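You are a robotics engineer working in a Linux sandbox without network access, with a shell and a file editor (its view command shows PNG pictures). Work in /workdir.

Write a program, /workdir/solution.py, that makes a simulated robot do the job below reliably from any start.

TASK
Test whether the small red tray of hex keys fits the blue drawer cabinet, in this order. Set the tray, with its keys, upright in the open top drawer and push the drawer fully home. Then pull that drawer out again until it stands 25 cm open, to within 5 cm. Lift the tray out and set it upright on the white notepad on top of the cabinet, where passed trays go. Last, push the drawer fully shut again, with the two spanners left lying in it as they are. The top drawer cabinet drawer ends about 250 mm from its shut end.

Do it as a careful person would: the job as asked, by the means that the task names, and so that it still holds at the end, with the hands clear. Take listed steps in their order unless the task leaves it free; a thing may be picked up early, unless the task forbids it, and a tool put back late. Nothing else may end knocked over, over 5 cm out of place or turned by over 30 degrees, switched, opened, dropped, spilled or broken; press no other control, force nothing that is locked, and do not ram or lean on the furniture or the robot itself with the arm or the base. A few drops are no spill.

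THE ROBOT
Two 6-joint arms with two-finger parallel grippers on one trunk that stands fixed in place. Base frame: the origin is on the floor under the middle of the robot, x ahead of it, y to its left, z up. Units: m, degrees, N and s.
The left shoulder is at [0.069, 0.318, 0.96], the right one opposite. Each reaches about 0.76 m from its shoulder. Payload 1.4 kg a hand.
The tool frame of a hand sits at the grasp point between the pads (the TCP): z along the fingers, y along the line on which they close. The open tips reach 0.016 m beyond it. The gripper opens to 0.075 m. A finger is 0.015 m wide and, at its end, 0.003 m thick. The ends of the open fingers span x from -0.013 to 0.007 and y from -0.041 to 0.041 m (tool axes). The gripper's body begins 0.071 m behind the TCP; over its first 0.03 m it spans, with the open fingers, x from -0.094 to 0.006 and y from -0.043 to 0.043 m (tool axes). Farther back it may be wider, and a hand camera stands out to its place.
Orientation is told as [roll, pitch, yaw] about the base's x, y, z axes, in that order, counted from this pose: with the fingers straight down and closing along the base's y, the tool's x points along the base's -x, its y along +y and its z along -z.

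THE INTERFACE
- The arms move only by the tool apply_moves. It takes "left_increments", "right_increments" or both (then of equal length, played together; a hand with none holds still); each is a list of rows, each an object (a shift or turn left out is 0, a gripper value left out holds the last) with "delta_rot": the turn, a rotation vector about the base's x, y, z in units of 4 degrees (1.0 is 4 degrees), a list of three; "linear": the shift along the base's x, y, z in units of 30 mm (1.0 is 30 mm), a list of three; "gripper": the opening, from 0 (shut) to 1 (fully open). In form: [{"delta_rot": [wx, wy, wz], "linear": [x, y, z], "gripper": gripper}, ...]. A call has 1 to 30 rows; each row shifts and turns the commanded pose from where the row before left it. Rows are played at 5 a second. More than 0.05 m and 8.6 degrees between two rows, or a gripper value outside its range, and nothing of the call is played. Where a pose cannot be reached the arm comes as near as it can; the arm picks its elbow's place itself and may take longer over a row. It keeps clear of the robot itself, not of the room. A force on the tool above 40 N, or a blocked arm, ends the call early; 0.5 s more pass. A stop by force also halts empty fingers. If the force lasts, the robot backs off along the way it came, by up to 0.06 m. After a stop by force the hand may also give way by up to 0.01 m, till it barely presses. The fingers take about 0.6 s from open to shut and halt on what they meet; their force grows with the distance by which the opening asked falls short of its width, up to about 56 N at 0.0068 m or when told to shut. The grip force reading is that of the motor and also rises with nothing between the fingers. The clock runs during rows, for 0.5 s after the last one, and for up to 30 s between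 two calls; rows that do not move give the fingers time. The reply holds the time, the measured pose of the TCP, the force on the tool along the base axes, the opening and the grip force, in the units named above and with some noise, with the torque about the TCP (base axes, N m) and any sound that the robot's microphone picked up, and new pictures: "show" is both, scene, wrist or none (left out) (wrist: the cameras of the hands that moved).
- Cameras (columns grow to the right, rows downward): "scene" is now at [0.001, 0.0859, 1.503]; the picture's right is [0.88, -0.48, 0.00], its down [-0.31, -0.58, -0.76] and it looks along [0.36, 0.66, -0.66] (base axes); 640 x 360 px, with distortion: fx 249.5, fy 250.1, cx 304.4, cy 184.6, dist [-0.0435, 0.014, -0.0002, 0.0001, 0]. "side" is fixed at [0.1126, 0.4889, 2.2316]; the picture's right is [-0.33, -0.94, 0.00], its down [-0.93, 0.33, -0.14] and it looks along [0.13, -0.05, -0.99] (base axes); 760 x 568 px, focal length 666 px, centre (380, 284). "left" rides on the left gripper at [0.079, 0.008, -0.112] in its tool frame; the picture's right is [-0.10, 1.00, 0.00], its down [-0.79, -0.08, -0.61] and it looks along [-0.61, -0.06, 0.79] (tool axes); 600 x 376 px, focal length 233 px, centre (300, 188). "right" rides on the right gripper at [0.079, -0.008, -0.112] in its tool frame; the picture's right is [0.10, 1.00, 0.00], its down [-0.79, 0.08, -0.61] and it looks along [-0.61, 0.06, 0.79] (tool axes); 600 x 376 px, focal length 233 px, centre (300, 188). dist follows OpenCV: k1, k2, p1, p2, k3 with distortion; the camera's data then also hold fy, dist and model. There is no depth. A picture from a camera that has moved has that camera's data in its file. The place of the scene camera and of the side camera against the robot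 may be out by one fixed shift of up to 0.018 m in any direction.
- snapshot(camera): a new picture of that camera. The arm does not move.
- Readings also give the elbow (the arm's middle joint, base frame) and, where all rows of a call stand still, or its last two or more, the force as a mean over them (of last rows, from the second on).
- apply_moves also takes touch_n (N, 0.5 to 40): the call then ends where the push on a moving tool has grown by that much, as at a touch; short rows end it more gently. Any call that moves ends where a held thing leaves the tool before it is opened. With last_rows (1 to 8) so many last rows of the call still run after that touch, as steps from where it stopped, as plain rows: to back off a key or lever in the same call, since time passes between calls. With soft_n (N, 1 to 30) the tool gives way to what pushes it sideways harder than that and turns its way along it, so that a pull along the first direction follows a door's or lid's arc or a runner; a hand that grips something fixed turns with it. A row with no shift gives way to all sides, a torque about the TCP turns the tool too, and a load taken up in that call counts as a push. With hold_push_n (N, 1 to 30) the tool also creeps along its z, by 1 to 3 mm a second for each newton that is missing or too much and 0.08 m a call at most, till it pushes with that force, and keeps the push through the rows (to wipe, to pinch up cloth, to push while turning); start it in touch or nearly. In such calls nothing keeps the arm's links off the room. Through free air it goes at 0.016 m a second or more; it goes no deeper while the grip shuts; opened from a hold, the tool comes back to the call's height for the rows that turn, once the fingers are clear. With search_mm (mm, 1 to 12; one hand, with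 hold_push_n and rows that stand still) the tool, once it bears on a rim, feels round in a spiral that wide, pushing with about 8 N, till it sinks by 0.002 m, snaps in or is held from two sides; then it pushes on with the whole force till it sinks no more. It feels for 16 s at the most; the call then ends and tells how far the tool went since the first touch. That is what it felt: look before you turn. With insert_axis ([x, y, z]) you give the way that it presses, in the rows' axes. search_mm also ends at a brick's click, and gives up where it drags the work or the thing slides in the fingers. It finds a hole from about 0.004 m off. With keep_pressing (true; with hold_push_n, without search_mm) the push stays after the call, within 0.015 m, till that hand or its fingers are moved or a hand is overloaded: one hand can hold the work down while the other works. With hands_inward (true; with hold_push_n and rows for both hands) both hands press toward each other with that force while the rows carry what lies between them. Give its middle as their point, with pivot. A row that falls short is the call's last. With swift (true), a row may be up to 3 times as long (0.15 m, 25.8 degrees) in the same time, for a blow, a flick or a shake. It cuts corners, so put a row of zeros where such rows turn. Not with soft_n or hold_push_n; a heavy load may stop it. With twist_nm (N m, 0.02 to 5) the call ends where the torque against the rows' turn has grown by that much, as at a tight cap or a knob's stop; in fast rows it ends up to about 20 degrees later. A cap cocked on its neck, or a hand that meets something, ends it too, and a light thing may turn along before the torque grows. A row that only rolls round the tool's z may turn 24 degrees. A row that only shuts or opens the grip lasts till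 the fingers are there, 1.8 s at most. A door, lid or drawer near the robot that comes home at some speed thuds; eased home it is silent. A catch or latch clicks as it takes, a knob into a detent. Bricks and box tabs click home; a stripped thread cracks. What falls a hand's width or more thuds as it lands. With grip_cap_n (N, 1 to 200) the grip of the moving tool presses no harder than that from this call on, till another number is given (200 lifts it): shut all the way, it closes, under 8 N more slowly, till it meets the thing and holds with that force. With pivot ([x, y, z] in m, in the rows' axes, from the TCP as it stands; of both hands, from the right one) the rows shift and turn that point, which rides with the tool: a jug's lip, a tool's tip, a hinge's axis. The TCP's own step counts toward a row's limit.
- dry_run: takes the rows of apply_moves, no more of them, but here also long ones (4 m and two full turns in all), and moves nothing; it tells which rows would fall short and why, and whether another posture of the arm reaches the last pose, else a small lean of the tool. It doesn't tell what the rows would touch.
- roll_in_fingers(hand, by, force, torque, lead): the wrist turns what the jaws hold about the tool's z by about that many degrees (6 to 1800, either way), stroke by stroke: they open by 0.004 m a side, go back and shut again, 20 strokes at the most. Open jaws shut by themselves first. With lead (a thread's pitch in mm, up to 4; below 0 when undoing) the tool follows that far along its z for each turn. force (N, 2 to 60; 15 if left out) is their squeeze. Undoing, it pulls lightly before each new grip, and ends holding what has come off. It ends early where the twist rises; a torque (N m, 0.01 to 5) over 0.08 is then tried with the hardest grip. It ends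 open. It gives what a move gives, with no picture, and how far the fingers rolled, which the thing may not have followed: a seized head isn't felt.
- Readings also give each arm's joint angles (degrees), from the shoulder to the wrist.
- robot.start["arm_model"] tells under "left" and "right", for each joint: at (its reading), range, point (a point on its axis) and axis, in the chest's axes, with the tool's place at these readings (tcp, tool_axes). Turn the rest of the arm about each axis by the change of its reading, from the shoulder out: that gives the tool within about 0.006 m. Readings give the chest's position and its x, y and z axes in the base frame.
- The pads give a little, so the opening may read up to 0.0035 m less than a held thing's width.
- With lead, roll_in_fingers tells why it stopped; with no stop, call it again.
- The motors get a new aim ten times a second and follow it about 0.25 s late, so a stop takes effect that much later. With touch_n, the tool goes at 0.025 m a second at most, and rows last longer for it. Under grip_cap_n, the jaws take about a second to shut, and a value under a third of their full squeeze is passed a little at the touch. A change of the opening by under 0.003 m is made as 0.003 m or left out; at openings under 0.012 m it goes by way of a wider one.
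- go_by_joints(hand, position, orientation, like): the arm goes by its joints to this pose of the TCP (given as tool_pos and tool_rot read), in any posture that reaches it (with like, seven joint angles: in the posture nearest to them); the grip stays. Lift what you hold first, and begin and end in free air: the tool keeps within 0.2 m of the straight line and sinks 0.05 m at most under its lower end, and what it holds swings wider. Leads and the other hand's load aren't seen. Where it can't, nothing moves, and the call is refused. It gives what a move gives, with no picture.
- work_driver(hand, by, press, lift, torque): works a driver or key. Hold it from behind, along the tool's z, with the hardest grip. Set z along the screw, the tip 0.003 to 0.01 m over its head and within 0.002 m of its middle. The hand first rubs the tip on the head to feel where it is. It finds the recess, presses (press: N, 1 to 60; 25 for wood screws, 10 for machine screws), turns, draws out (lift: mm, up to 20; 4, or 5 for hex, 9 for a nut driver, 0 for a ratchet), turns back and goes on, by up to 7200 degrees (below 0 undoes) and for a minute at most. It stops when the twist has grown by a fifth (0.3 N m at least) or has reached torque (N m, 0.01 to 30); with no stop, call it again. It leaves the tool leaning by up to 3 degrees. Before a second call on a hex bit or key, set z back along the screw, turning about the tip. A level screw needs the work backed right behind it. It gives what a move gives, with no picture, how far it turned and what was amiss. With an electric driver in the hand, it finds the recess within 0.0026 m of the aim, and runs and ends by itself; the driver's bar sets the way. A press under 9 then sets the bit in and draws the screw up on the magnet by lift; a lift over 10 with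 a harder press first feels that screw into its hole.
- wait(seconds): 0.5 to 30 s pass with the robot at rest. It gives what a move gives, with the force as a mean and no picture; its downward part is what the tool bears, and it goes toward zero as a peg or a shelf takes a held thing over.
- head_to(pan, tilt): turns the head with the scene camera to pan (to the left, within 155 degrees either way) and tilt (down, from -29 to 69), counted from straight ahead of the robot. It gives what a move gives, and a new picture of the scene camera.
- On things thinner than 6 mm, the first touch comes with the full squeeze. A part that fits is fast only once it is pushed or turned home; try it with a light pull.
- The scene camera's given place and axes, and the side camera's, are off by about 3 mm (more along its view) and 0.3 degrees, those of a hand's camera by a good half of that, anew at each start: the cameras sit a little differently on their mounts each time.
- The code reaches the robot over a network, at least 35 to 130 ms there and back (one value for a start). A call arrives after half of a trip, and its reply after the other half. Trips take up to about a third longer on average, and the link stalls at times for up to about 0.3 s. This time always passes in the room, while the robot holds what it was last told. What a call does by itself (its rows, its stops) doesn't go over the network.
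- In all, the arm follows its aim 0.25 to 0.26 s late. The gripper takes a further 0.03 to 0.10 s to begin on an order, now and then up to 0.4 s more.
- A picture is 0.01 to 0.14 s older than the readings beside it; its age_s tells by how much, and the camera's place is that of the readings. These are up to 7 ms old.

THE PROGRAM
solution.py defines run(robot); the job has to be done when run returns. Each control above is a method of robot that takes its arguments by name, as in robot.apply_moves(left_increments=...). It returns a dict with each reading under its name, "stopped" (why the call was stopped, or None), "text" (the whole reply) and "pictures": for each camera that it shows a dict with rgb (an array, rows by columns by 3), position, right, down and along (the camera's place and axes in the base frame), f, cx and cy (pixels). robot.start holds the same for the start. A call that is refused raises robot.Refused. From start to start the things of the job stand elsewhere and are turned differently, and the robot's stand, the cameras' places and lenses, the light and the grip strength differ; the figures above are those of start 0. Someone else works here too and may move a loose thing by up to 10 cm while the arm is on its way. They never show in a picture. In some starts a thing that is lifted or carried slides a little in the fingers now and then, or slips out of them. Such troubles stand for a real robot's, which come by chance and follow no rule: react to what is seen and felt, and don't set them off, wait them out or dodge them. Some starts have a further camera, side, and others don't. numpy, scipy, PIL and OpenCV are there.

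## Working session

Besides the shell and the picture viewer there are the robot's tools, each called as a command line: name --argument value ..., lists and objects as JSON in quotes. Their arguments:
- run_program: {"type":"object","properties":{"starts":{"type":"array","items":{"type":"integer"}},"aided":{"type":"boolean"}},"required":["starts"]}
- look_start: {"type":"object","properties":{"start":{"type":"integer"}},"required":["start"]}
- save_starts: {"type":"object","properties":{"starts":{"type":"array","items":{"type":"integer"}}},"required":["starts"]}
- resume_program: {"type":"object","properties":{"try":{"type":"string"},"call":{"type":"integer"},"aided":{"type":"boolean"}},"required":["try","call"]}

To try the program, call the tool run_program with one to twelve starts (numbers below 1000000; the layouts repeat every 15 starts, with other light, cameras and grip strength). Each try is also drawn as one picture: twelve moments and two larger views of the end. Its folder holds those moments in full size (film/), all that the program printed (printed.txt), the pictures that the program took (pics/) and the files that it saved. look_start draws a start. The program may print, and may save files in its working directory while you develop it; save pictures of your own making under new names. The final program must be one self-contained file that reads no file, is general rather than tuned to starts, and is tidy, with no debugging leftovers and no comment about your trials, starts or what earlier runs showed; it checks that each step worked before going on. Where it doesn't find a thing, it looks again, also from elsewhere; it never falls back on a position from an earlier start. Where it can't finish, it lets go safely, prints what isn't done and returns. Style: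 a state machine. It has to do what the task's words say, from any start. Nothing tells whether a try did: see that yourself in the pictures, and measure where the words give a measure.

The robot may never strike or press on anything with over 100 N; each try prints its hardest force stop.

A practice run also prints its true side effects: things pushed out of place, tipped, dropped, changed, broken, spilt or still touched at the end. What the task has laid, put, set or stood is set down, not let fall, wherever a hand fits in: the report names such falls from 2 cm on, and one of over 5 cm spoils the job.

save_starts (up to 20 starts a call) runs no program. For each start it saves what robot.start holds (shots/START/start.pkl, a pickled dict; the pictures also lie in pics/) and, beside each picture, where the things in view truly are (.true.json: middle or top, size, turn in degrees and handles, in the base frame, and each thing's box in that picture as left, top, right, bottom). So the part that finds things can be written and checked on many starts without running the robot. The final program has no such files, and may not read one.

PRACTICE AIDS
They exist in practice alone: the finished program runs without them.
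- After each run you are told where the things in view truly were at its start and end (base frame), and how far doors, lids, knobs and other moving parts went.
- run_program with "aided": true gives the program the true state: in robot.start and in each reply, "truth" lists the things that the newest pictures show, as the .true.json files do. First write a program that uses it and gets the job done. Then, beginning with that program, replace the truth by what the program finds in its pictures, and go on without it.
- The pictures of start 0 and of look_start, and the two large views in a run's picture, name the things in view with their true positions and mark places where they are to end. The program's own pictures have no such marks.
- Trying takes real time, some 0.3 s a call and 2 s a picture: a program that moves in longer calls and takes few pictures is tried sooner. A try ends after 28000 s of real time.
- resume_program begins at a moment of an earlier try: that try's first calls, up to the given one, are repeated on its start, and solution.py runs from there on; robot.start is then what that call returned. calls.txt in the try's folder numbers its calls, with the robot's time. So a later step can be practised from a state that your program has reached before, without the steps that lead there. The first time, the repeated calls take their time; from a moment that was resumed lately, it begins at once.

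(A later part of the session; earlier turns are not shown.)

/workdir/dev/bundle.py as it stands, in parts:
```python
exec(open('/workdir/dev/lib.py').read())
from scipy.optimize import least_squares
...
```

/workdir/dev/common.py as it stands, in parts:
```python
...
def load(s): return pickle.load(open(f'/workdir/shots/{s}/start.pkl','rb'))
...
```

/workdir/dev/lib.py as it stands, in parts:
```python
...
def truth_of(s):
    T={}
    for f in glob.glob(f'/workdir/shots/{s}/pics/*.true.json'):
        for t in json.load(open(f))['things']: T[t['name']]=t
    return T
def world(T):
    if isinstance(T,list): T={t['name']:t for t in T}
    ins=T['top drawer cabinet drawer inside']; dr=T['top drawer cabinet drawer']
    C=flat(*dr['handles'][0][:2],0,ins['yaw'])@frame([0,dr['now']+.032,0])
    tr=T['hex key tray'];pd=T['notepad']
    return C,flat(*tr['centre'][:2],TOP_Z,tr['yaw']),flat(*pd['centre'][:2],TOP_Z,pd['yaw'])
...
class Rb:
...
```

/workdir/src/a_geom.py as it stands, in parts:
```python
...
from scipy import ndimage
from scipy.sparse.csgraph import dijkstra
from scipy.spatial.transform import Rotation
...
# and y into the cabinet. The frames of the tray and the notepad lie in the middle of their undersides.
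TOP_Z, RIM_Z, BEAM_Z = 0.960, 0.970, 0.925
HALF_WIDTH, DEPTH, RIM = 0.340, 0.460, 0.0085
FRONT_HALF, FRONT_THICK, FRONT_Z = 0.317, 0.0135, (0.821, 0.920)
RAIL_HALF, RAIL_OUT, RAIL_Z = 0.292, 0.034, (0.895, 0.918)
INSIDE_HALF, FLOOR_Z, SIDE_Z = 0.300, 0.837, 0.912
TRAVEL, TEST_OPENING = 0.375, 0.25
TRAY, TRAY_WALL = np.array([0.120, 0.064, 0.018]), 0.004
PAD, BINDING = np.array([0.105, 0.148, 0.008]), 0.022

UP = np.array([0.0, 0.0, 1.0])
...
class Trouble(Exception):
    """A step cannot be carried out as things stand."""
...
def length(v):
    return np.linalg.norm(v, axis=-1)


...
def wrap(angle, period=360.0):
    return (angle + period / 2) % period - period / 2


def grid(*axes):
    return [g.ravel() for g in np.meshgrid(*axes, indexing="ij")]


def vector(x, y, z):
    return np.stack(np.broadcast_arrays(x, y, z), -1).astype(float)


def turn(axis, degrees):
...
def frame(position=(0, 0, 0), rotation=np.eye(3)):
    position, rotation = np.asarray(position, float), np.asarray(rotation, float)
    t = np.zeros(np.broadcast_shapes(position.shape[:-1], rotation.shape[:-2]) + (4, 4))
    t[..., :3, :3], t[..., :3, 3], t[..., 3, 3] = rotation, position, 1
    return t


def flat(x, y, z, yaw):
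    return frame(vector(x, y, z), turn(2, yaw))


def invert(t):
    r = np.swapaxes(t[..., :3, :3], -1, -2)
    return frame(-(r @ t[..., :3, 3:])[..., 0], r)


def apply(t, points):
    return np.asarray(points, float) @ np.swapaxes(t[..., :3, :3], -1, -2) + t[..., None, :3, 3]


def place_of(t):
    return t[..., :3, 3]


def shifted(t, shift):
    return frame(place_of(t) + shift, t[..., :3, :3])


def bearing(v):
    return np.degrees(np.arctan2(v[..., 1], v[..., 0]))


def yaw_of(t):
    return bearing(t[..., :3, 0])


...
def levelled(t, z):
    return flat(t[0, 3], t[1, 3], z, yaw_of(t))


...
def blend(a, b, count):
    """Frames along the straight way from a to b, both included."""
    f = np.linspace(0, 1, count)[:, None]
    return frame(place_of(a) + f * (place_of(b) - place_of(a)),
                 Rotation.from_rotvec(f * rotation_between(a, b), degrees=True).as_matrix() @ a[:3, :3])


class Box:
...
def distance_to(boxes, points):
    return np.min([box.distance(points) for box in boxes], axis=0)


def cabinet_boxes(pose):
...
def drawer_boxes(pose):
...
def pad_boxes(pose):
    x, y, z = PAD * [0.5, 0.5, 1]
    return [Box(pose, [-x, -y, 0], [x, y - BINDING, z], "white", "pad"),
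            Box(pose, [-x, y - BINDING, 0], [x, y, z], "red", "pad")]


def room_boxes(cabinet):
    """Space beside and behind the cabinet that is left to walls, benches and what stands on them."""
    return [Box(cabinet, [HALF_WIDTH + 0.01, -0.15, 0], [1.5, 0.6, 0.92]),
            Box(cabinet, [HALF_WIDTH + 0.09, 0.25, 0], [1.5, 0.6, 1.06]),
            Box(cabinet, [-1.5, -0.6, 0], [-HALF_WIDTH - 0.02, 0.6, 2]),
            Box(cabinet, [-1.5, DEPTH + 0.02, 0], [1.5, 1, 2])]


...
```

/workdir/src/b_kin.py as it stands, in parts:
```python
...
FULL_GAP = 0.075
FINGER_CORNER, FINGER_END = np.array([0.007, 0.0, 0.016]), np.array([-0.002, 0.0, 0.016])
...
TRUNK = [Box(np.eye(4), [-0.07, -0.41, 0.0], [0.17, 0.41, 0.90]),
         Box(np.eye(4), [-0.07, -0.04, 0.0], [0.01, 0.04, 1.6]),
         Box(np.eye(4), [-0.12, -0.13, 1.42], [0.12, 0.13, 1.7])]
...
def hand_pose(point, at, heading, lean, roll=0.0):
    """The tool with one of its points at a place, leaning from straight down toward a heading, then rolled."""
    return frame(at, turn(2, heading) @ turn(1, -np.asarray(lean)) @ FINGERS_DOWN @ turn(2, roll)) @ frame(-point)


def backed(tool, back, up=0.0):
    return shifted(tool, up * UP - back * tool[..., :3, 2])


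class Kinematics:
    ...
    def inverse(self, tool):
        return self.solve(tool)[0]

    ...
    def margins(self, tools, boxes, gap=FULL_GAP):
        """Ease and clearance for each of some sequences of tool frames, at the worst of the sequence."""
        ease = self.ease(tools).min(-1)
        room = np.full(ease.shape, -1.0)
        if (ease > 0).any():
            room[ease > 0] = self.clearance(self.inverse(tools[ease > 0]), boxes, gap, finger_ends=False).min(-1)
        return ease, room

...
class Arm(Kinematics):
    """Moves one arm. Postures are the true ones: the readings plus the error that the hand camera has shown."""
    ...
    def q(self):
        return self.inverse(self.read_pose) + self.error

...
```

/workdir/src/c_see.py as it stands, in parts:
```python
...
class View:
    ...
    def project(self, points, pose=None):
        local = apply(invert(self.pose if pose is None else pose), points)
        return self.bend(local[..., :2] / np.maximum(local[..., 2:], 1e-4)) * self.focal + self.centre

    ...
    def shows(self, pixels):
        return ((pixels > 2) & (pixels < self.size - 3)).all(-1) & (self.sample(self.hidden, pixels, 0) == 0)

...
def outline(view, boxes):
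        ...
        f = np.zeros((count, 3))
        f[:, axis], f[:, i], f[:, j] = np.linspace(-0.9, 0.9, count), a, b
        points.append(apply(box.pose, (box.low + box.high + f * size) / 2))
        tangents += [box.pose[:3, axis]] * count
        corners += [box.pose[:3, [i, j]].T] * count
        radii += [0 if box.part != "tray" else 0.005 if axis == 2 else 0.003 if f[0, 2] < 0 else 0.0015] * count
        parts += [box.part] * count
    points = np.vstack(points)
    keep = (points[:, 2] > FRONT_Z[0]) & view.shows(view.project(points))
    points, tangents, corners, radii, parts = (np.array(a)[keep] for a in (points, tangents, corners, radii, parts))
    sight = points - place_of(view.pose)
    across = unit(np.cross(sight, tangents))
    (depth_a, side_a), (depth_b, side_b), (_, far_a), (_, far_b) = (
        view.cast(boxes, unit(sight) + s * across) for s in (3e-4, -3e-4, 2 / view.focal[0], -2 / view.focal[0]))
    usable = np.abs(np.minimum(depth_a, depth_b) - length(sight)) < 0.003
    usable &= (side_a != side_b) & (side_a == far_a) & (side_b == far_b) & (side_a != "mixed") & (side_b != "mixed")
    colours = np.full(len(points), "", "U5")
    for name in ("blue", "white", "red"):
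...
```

View /workdir/dev/z.png

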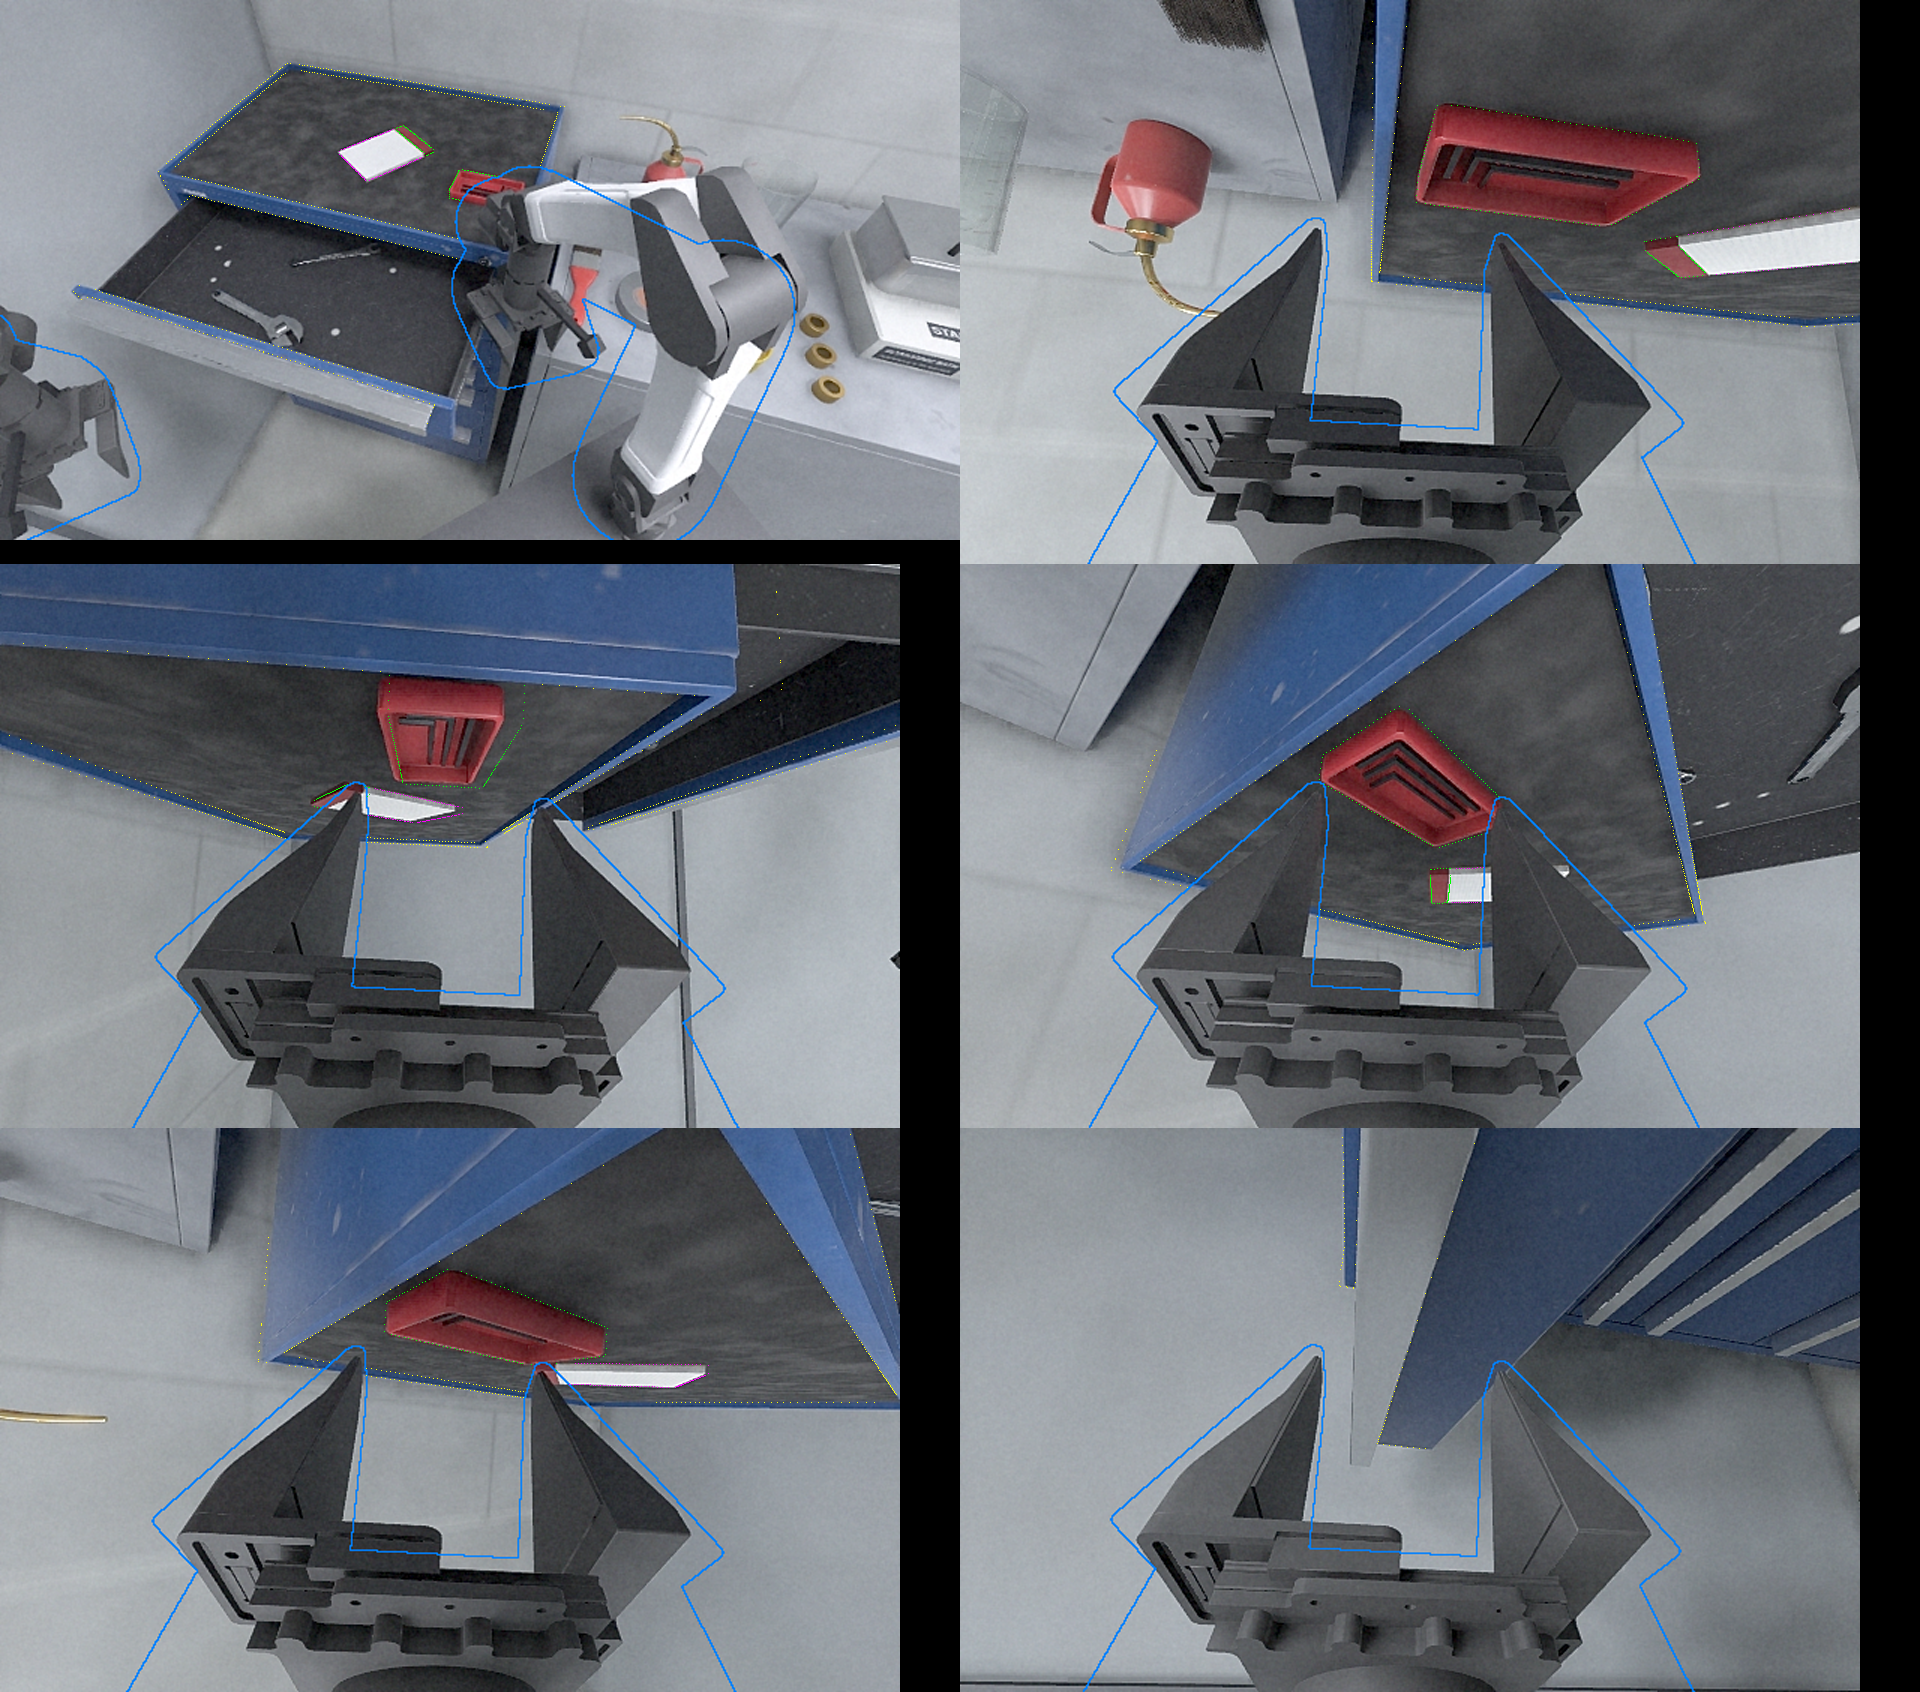

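```bash
cd /workdir; python - <<'E'
import re
p='src/a_geom.py';s=open(p).read()
s=s.replace("TOP_Z, RIM_Z, BEAM_Z = 0.960, 0.970, 0.925","TOP_Z, RIM_Z, BEAM_Z = 0.960, 0.9696, 0.9247")
s=s.replace("HALF_WIDTH, DEPTH, RIM = 0.340, 0.460, 0.0085","HALF_WIDTH, DEPTH, RIM = 0.341, 0.455, 0.010")
s=s.replace("FRONT_HALF, FRONT_THICK, FRONT_Z = 0.317, 0.0135, (0.821, 0.920)","FRONT_HALF, FRONT_THICK, FRONT_Z = 0.322, 0.0143, (0.819, 0.918)")
s=s.replace("RAIL_HALF, RAIL_OUT, RAIL_Z = 0.292, 0.034, (0.895, 0.918)","RAIL_HALF, RAIL_OUT, RAIL_Z = 0.291, 0.0385, (0.8965, 0.918)")
s=s.replace("0.008]), 0.022","0.008]), 0.0215")
s=s.replace("from scipy.sparse.csgraph","from scipy.optimize import linprog\nfrom scipy.sparse.csgraph")
open(p,'w').write(s)
p='src/c_see.py';s=open(p).read()
s=s.replace("""    keep = (points[:, 2] > FRONT_Z[0]) & view.shows(view.project(points))
""","""    lowest = np.where(np.array(parts) == "cabinet", BEAM_Z - 0.001, FRONT_Z[0] - 0.001)
    keep = (points[:, 2] > lowest) & view.shows(view.project(points))
""")
open(p,'w').write(s)
p='dev/lib.py';s=open(p).read()
s=s.replace("dr['now']+.032","dr['now']+.0368");open(p,'w').write(s)
E
cat > src/d_plan.py <<'E'
# ---------------------------------------------------------------------------------------------------------
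# Planning. A grip is the tool's pose in the tray's frame, with the fingers leaning along the tray's x or y.
# ---------------------------------------------------------------------------------------------------------
HALF_TURNS = flat(0, 0, 0, np.array([0, 180]))
GRIP_HEIGHT, PINCH_HEIGHT, PINCH_GAP = 0.003, 0.008, 0.018
CARRY_Z = TOP_Z + PAD[2] + 0.022
HOVER = (0.035, 0.025)
PUSH_Z, RAIL_BITE, STAND_OFF = 0.862, 0.022, 0.04
ON_PAD = 0.012


def width_grips():
    """Grips across the tray's width, and how much each one adds to the reach of upright fingers."""
    back, lean = grid((0.0, 0.022, 0.04), (10, 25, 35, 43, 50))
    return hand_pose(FINGER_CORNER, vector(-back, 0, GRIP_HEIGHT), 0, lean), back + 0.0045 * lean


def wall_grips():
    """Pinches of an end wall."""
    end, lean = grid((-1, 1), (10, 25, 35, 43, 50))
    return hand_pose(FINGER_CORNER, vector(end * (TRAY[0] - TRAY_WALL) / 2, 0, PINCH_HEIGHT), 90, lean)


def tray_points(margin=0.0):
    x, y = grid(*(np.linspace(-1, 1, count) * (size / 2 + margin) for size, count in zip(TRAY, (13, 7))))
    return vector(x, y, 0)


def resting(tray, pad):
    """The tray as it comes to lie at this place on the cabinet's top, where the notepad may bear it."""
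    points = tray_points(-0.003)
    on_pad = (np.abs(apply(invert(pad) @ levelled(tray, TOP_Z), points)[:, :2]) < PAD[:2] / 2).all(1)
    a, b, z = linprog([0, 0, 1], -(points + UP), -PAD[2] * on_pad, bounds=(None, None)).x
    return levelled(tray, TOP_Z + z) @ frame(rotation=turn(1, -np.degrees(a)) @ turn(0, np.degrees(b)))


def raised(tools, tray_z, heights):
    return np.stack([shifted(tools, (z - tray_z) * UP) for z in heights], -3)


def comfort(ease, room):
    """Higher is better; minus infinity where the arm cannot reach or has no room."""
    return np.where((ease > 0.004) & (room > 0.005), np.minimum(ease, 0.02) + 2 * np.minimum(room, 0.016), -np.inf)


def grip_comfort(arm, boxes, trays, grips):
    """For each tray pose and grip, how well the hand can come down to the tray and lift it above the cabinet."""
    tools, z = trays[..., None, :, :] @ grips, trays[..., 2, 3].mean()
    heights = np.linspace(z, CARRY_Z, 2 if z > BEAM_Z else 5)
    return comfort(*arm.margins(np.concatenate([raised(tools, z, heights), backed(tools, *HOVER)[..., None, :, :]], -3),
                                boxes))


def carry_way(start, goal, grip, height):
    return levelled(start, height) @ grip, levelled(goal, height) @ grip


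def first_carry(arm, boxes, scores, tray, goals, grips, height):
    """The best-scored (half turn, goal, grip) whose way across is free too."""
    for index in np.argsort(-scores, axis=None)[:60]:
        half, goal, grip = np.unravel_index(index, scores.shape)
        if not np.isfinite(scores[half, goal, grip]):
            break
        way = blend(*carry_way(tray @ HALF_TURNS[half], goals[goal], grips[grip], height), 10)
        if np.isfinite(comfort(*arm.margins(way[None], boxes))[0]):
            return HALF_TURNS[half] @ grips[grip], goals[goal] @ HALF_TURNS[half]
    return None


def plan_stowing(arm, boxes, tray, drawer, opening, clutter):
    """A grip and a bare spot of the drawer from where the tray can later be taken with a long reach."""
    grips, gain = width_grips()
    x, y, yaw = grid(np.arange(-0.24, 0.25, 0.02), np.arange(0.06, opening - 0.04, 0.015), np.arange(0, 360, 15))
    spots = flat(x, y, FLOOR_Z, yaw)
    corners = apply(spots, tray_points(0.018))
    inside = (np.abs(corners[..., 0]) < INSIDE_HALF) & (corners[..., 1] > FRONT_THICK + 0.01)
    spots = drawer @ spots[(inside & (corners[..., 1] < min(opening, TEST_OPENING))).all(1)]
    spots = spots[np.abs(wrap(yaw_of(spots) - bearing(place_of(spots) - arm.base))) < 50]
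    if not len(spots):
        return None
    here, there = grip_comfort(arm, boxes, tray @ HALF_TURNS, grips), grip_comfort(arm, boxes, spots, grips)
    covered = np.vstack([tray_points(0.015), tray_points()[:35] - [0.06, 0, 0]])
    worth = (there + 0.5 * gain).max(1) - 0.5 * clutter(apply(spots, covered)).mean(1)
    scores = here[:, None] + (there + worth[:, None]) + 0.15 * grips[:, 0, 3]
    return first_carry(arm, boxes, scores, tray, spots, grips, CARRY_Z)


def plan_turning(arm, boxes, tray, cabinet, pad):
    """A pinch and a nearby place on the top where the tray lies better for a grip across its width."""
    x, y, yaw = grid(np.arange(-0.08, 0.081, 0.02), np.arange(-0.08, 0.081, 0.02), np.arange(-75, 76, 15))
    goals = shifted(tray, vector(x, y, 0)) @ flat(0, 0, 0, yaw)
    corners = apply(invert(cabinet) @ goals, tray_points(0.012))
    free = ((np.abs(corners[..., 0]) < HALF_WIDTH - RIM) & (corners[..., 1] > 0)).all(1)
    free &= (distance_to(pad_boxes(pad), apply(goals, tray_points())) > 0.015).all(1)
    if not free.any():
        return None
    goals, effort = goals[free], (0.1 * np.hypot(x, y) + 0.0001 * np.abs(yaw))[free]
    goals, pinches = np.concatenate([goals, goals @ HALF_TURNS[1]]), wall_grips()
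    afterwards = grip_comfort(arm, boxes, goals, width_grips()[0]).reshape(2, len(effort), -1).max((0, 2))
    scores = grip_comfort(arm, boxes, tray @ HALF_TURNS, pinches)[:, None] + grip_comfort(arm, boxes, goals, pinches)
    scores += np.tile(2 * afterwards - effort, 2)[:, None]
    scores[0, len(effort):] = scores[1, :len(effort)] = -np.inf
    return first_carry(arm, boxes, scores, tray, goals, pinches, tray[2, 3] + 0.004)


def plan_passing(arm, boxes, tray, pad, grips):
    """A grip and a place as near to the notepad's middle as the arm reaches, with the tray pointing at the middle."""
    yaw, short = grid(bearing(place_of(pad) - arm.base) + np.arange(-40, 41, 5), np.arange(0, 0.12, 0.004))
    goals = flat(pad[0, 3], pad[1, 3], TOP_Z + PAD[2], yaw) @ frame(vector(-short, 0, 0))
    askew = np.abs(wrap(yaw - yaw_of(pad) - 90, 180))
    there = comfort(*arm.margins(raised(goals[:, None] @ grips, TOP_Z + PAD[2], (TOP_Z + PAD[2], CARRY_Z)), boxes))
    there -= (3 * short + 0.0002 * askew)[:, None]
    here = grip_comfort(arm, boxes, tray @ HALF_TURNS, grips)
    return first_carry(arm, boxes, here[:, None] + there, tray, goals, grips, CARRY_Z)


def plan_nudge(arm, boxes, points, heading):
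    """The turn of the shut hand with which its fingertips best follow these points toward a heading."""
    aside, lean, roll = grid((-15, 0, 15), (45, 52, 58, 63), (-90, 90))
    tools = hand_pose(FINGER_END, points, (heading + aside)[:, None], lean[:, None], roll[:, None])
    turning = np.abs(arm.inverse(tools[:, 0])[:, 5] - arm.q[5])
    scores = comfort(*arm.margins(tools, boxes, 0.0)) - 0.0005 * np.abs(aside) - 0.0001 * turning
    return tools[scores.argmax(), 0, :3, :3] if np.isfinite(scores.max()) else None


def plan_drawer_hand(arm, boxes, cabinet, opening):
    """The level hand's poses, in the drawer's frame, for pushing on the front and for gripping the rail."""
    x, aside, roll = grid(np.arange(-0.24, 0.25, 0.03), np.arange(-45, 46, 5), (-90, 90))
    push = hand_pose(FINGER_END, vector(x, 0, PUSH_Z), 90 + aside, 90, roll)
    grip = shifted(push, [0, RAIL_BITE - RAIL_OUT, np.mean(RAIL_Z) - PUSH_Z])
    scores = -0.0008 * np.abs(aside) - 0.03 * np.abs(x)
    for out in np.linspace(0, max(opening, TEST_OPENING), 3):
        drawer = cabinet @ frame([0, -out, 0])
        for tools, gap in ((push, 0.0), (grip, FULL_GAP)):
            poses = drawer @ np.stack([tools, shifted(tools, [0, -STAND_OFF - 0.01, 0])], 1)
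            ease, room = arm.margins(poses, boxes + drawer_boxes(drawer), gap)
            scores = scores + comfort(ease - 0.004, room - 0.004) / 3
    if not np.isfinite(scores.max()):
        raise Trouble("the drawer's front is out of reach")
    return push[scores.argmax()], grip[scores.argmax()]


E
cat > dev/t_plan.py <<'E'
exec(open('/workdir/dev/lib.py').read())
np.set_printoptions(precision=3,suppress=True,linewidth=220)
def gd(g):
    z=g[:3,2];p=apply(g,[FINGER_CORNER])[0];return f'(at {p[0]:.3f} hd {bearing(z):.0f} lean {np.degrees(np.arccos(-z[2])):.0f})'
for s in [0,1,2,3,4,5,6,7,8,9,10,11,12,14]:
    st=pickle.load(open(f'shots/{s}/start.pkl','rb'));C,tray,pad=world(truth_of(s));t0=time.time()
    a=min((Arm(Rb(st),k) for k in('left','right')),key=lambda a:length(a.base-place_of(tray)))
    D=C@frame([0,-.25,0]);fixed=cabinet_boxes(C)+room_boxes(C)+TRUNK+pad_boxes(pad);boxes=fixed+drawer_boxes(D)
    loc=lambda T:np.r_[place_of(invert(C)@T)[:2],round(yaw_of(invert(C)@T))]
    sp=[Box(C,[-.175,-.2,0],[.04,-.115,1]),Box(C,[-.08,-.04,0],[.07,.06,1])]
    clutter=lambda P:(distance_to(sp,P)<0)*.5
    out=f'{s:2d} {a.side} padD {length((place_of(pad)-a.base)[:2]):.3f} '
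    p=plan_stowing(a,boxes,tray,D,.25,clutter)
    if p is None:
        p=plan_turning(a,boxes,tray,C,pad)
        if p is None: print(out,'NO TURN');continue
        out+=f'TURN {gd(p[0])} {loc(tray)}->{loc(p[1])} ';tray=p[1]
        p=plan_stowing(a,boxes,tray,D,.25,clutter)
    if p is None: print(out,'NO STOW');continue
    out+=f'stow {gd(p[0])} {loc(p[1])} '
    p=plan_passing(a,boxes,p[1],pad,width_grips()[0])
    if p is None: print(out,'NO PASS');continue
    short=length((place_of(p[1])-place_of(pad))[:2]);out+=f'pass {gd(p[0])} short {short:.3f} '
    hd=bearing((p[1]@p[0])[:3,2]);e=turn(2,hd)[:,0]
    R=plan_nudge(a,boxes,np.array([place_of(p[1])-e*.07+[0,0,.003],place_of(pad)-e*.06+[0,0,.019]]),hd)
    out+='nudge '+('NONE' if R is None else gd(frame(rotation=R)))
    try:
        push,grip=plan_drawer_hand(a,fixed,C,.25);out+=f' rail {gd(push)} q {a.inverse(D@push).round()} {a.inverse(C@push).round()}'
    except Trouble as e: out+=' NO RAIL'
    print(out,'%.1fs'%(time.time()-t0))
E
python dev/t_plan.py
```

```text
 0 left padD 0.642 TURN (at -0.058 hd 90 lean 50) [0.221 0.05  0.   ]->[ 0.235  0.092 45.   ] stow (at -0.040 hd 0 lean 50) [ -0.2   -0.07 165.  ] pass (at -0.040 hd 0 lean 50) short 0.000 nudge (at 0.004 hd 48 lean 63) rail (at -0.231 hd 105 lean 90) q [129.  64.  97. -72.  69. -90.] [102.  78.  63. -51.  42. -90.] 13.6s
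 1 right padD 0.715 stow (at 0.000 hd 180 lean 50) [  0.08   -0.085 -30.   ] pass (at 0.040 hd 180 lean 50) short 0.040 nudge (at 0.013 hd 3 lean 52) rail (at -0.022 hd 120 lean 90) q [ 59.  80.  57. -48.  74. -90.] [ 34.  79.  61. -50.  49. -90.] 4.0s
 2 right padD 0.639 stow (at 0.000 hd 180 lean 43) [  0.08   -0.085 -30.   ] pass (at 0.022 hd 180 lean 50) short 0.000 nudge (at 0.010 hd 10 lean 45) rail (at -0.052 hd 120 lean 90) q [ 60.  76.  68. -54.  75. -90.] [ 33.  75.  71. -56.  48. -90.] 5.9s
 3 right padD 0.760 stow (at 0.000 hd 180 lean 43) [  0.08   -0.085 -30.   ] pass (at 0.040 hd 180 lean 50) short 0.084 nudge (at 0.014 hd 1 lean 58) rail (at -0.052 hd 115 lean 90) q [ 55.  77.  65. -52.  75. -90.] [ 29.  80.  57. -48.  49. -90.] 4.7s
 4 right padD 0.713 TURN (at 0.058 hd 90 lean 43) [0.255 0.215 0.   ]->[  0.241   0.172 -15.   ] stow (at 0.000 hd 180 lean 50) [  0.08   -0.085 -30.   ] pass (at 0.040 hd 180 lean 50) short 0.036 nudge (at 0.011 hd -3 lean 45) rail (at -0.022 hd 120 lean 90) q [ 59.  80.  57. -48.  74. -90.] [ 34.  79.  61. -50.  49. -90.] 7.9s
 5 right padD 0.724 stow (at 0.000 hd 180 lean 43) [  0.08   -0.085 -30.   ] pass (at 0.040 hd 180 lean 50) short 0.048 nudge (at 0.014 hd 12 lean 52) rail (at -0.022 hd 120 lean 90) q [ 59.  80.  57. -48.  74. -90.] [ 34.  79.  61. -50.  49. -90.] 3.9s
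 6 right padD 0.760 stow (at 0.000 hd 180 lean 50) [  0.08   -0.085 -30.   ] pass (at 0.040 hd 180 lean 50) short 0.084 nudge (at 0.014 hd 1 lean 58) rail (at -0.052 hd 115 lean 90) q [ 55.  77.  65. -52.  75. -90.] [ 29.  80.  58. -48.  49. -90.] 4.7s
 7 right padD 0.723 TURN (at 0.058 hd 90 lean 50) [0.255 0.104 0.   ]->[  0.241   0.09  -15.   ] stow (at 0.022 hd 180 lean 50) [  0.08   -0.085 -30.   ] pass (at 0.040 hd 180 lean 50) short 0.048 nudge (at 0.013 hd 3 lean 52) rail (at 0.008 hd 115 lean 90) q [ 50.  74.  73. -57.  70. -90.] [ 24.  82.  54. -46.  44. -90.] 5.9s
 8 right padD 0.665 stow (at 0.000 hd 180 lean 35) [  0.08   -0.085 -30.   ] pass (at 0.040 hd 180 lean 50) short 0.000 nudge (at 0.010 hd 6 lean 45) rail (at -0.022 hd 120 lean 90) q [ 59.  80.  57. -48.  74. -90.] [ 34.  79.  61. -50.  49. -90.] 4.4s
 9 right padD 0.763 TURN (at 0.058 hd 90 lean 43) [0.255 0.158 0.   ]->[  0.235   0.138 -15.   ] stow (at 0.000 hd 180 lean 50) [  0.08   -0.085 -30.   ] pass (at 0.040 hd 180 lean 50) short 0.088 nudge (at 0.015 hd -42 lean 58) rail (at -0.022 hd 115 lean 90) q [ 10.  75.  70. -55.  75. -90.] [-17.  78.  62. -51.  48. -90.] 8.7s
10 right padD 0.651 stow (at 0.000 hd 180 lean 50) [  0.08   -0.085 -30.   ] pass (at 0.022 hd 180 lean 50) short 0.000 nudge (at 0.012 hd -2 lean 45) rail (at -0.022 hd 120 lean 90) q [ 59.  80.  58. -48.  74. -90.] [ 34.  79.  61. -50.  49. -90.] 4.4s
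11 right padD 0.700 TURN (at 0.058 hd 90 lean 43) [0.255 0.171 0.   ]->[0.255 0.142 0.   ] stow (at 0.000 hd 180 lean 50) [  0.08   -0.085 -30.   ] pass (at 0.040 hd 180 lean 50) short 0.024 nudge (at 0.008 hd -19 lean 45) rail (at -0.022 hd 120 lean 90) q [ 59.  80.  57. -48.  74. -90.] [ 34.  79.  61. -50.  49. -90.] 8.1s
12 right padD 0.721 TURN (at 0.058 hd 90 lean 50) [0.255 0.129 0.   ]->[  0.24    0.143 -15.   ] stow (at 0.000 hd 180 lean 50) [  0.08   -0.085 -30.   ] pass (at 0.040 hd 180 lean 50) short 0.044 nudge (at 0.011 hd -8 lean 52) rail (at -0.052 hd 115 lean 90) q [ 55.  77.  65. -52.  75. -90.] [ 29.  80.  58. -48.  49. -90.] 9.8s
14 right padD 0.736 stow (at 0.022 hd 180 lean 50) [  0.08   -0.085 -30.   ] pass (at 0.040 hd 180 lean 50) short 0.060 nudge (at 0.011 hd -10 lean 52) rail (at -0.022 hd 120 lean 90) q [ 59.  80.  58. -48.  74. -90.] [ 34.  79.  61. -50.  49. -90.] 3.8s
```

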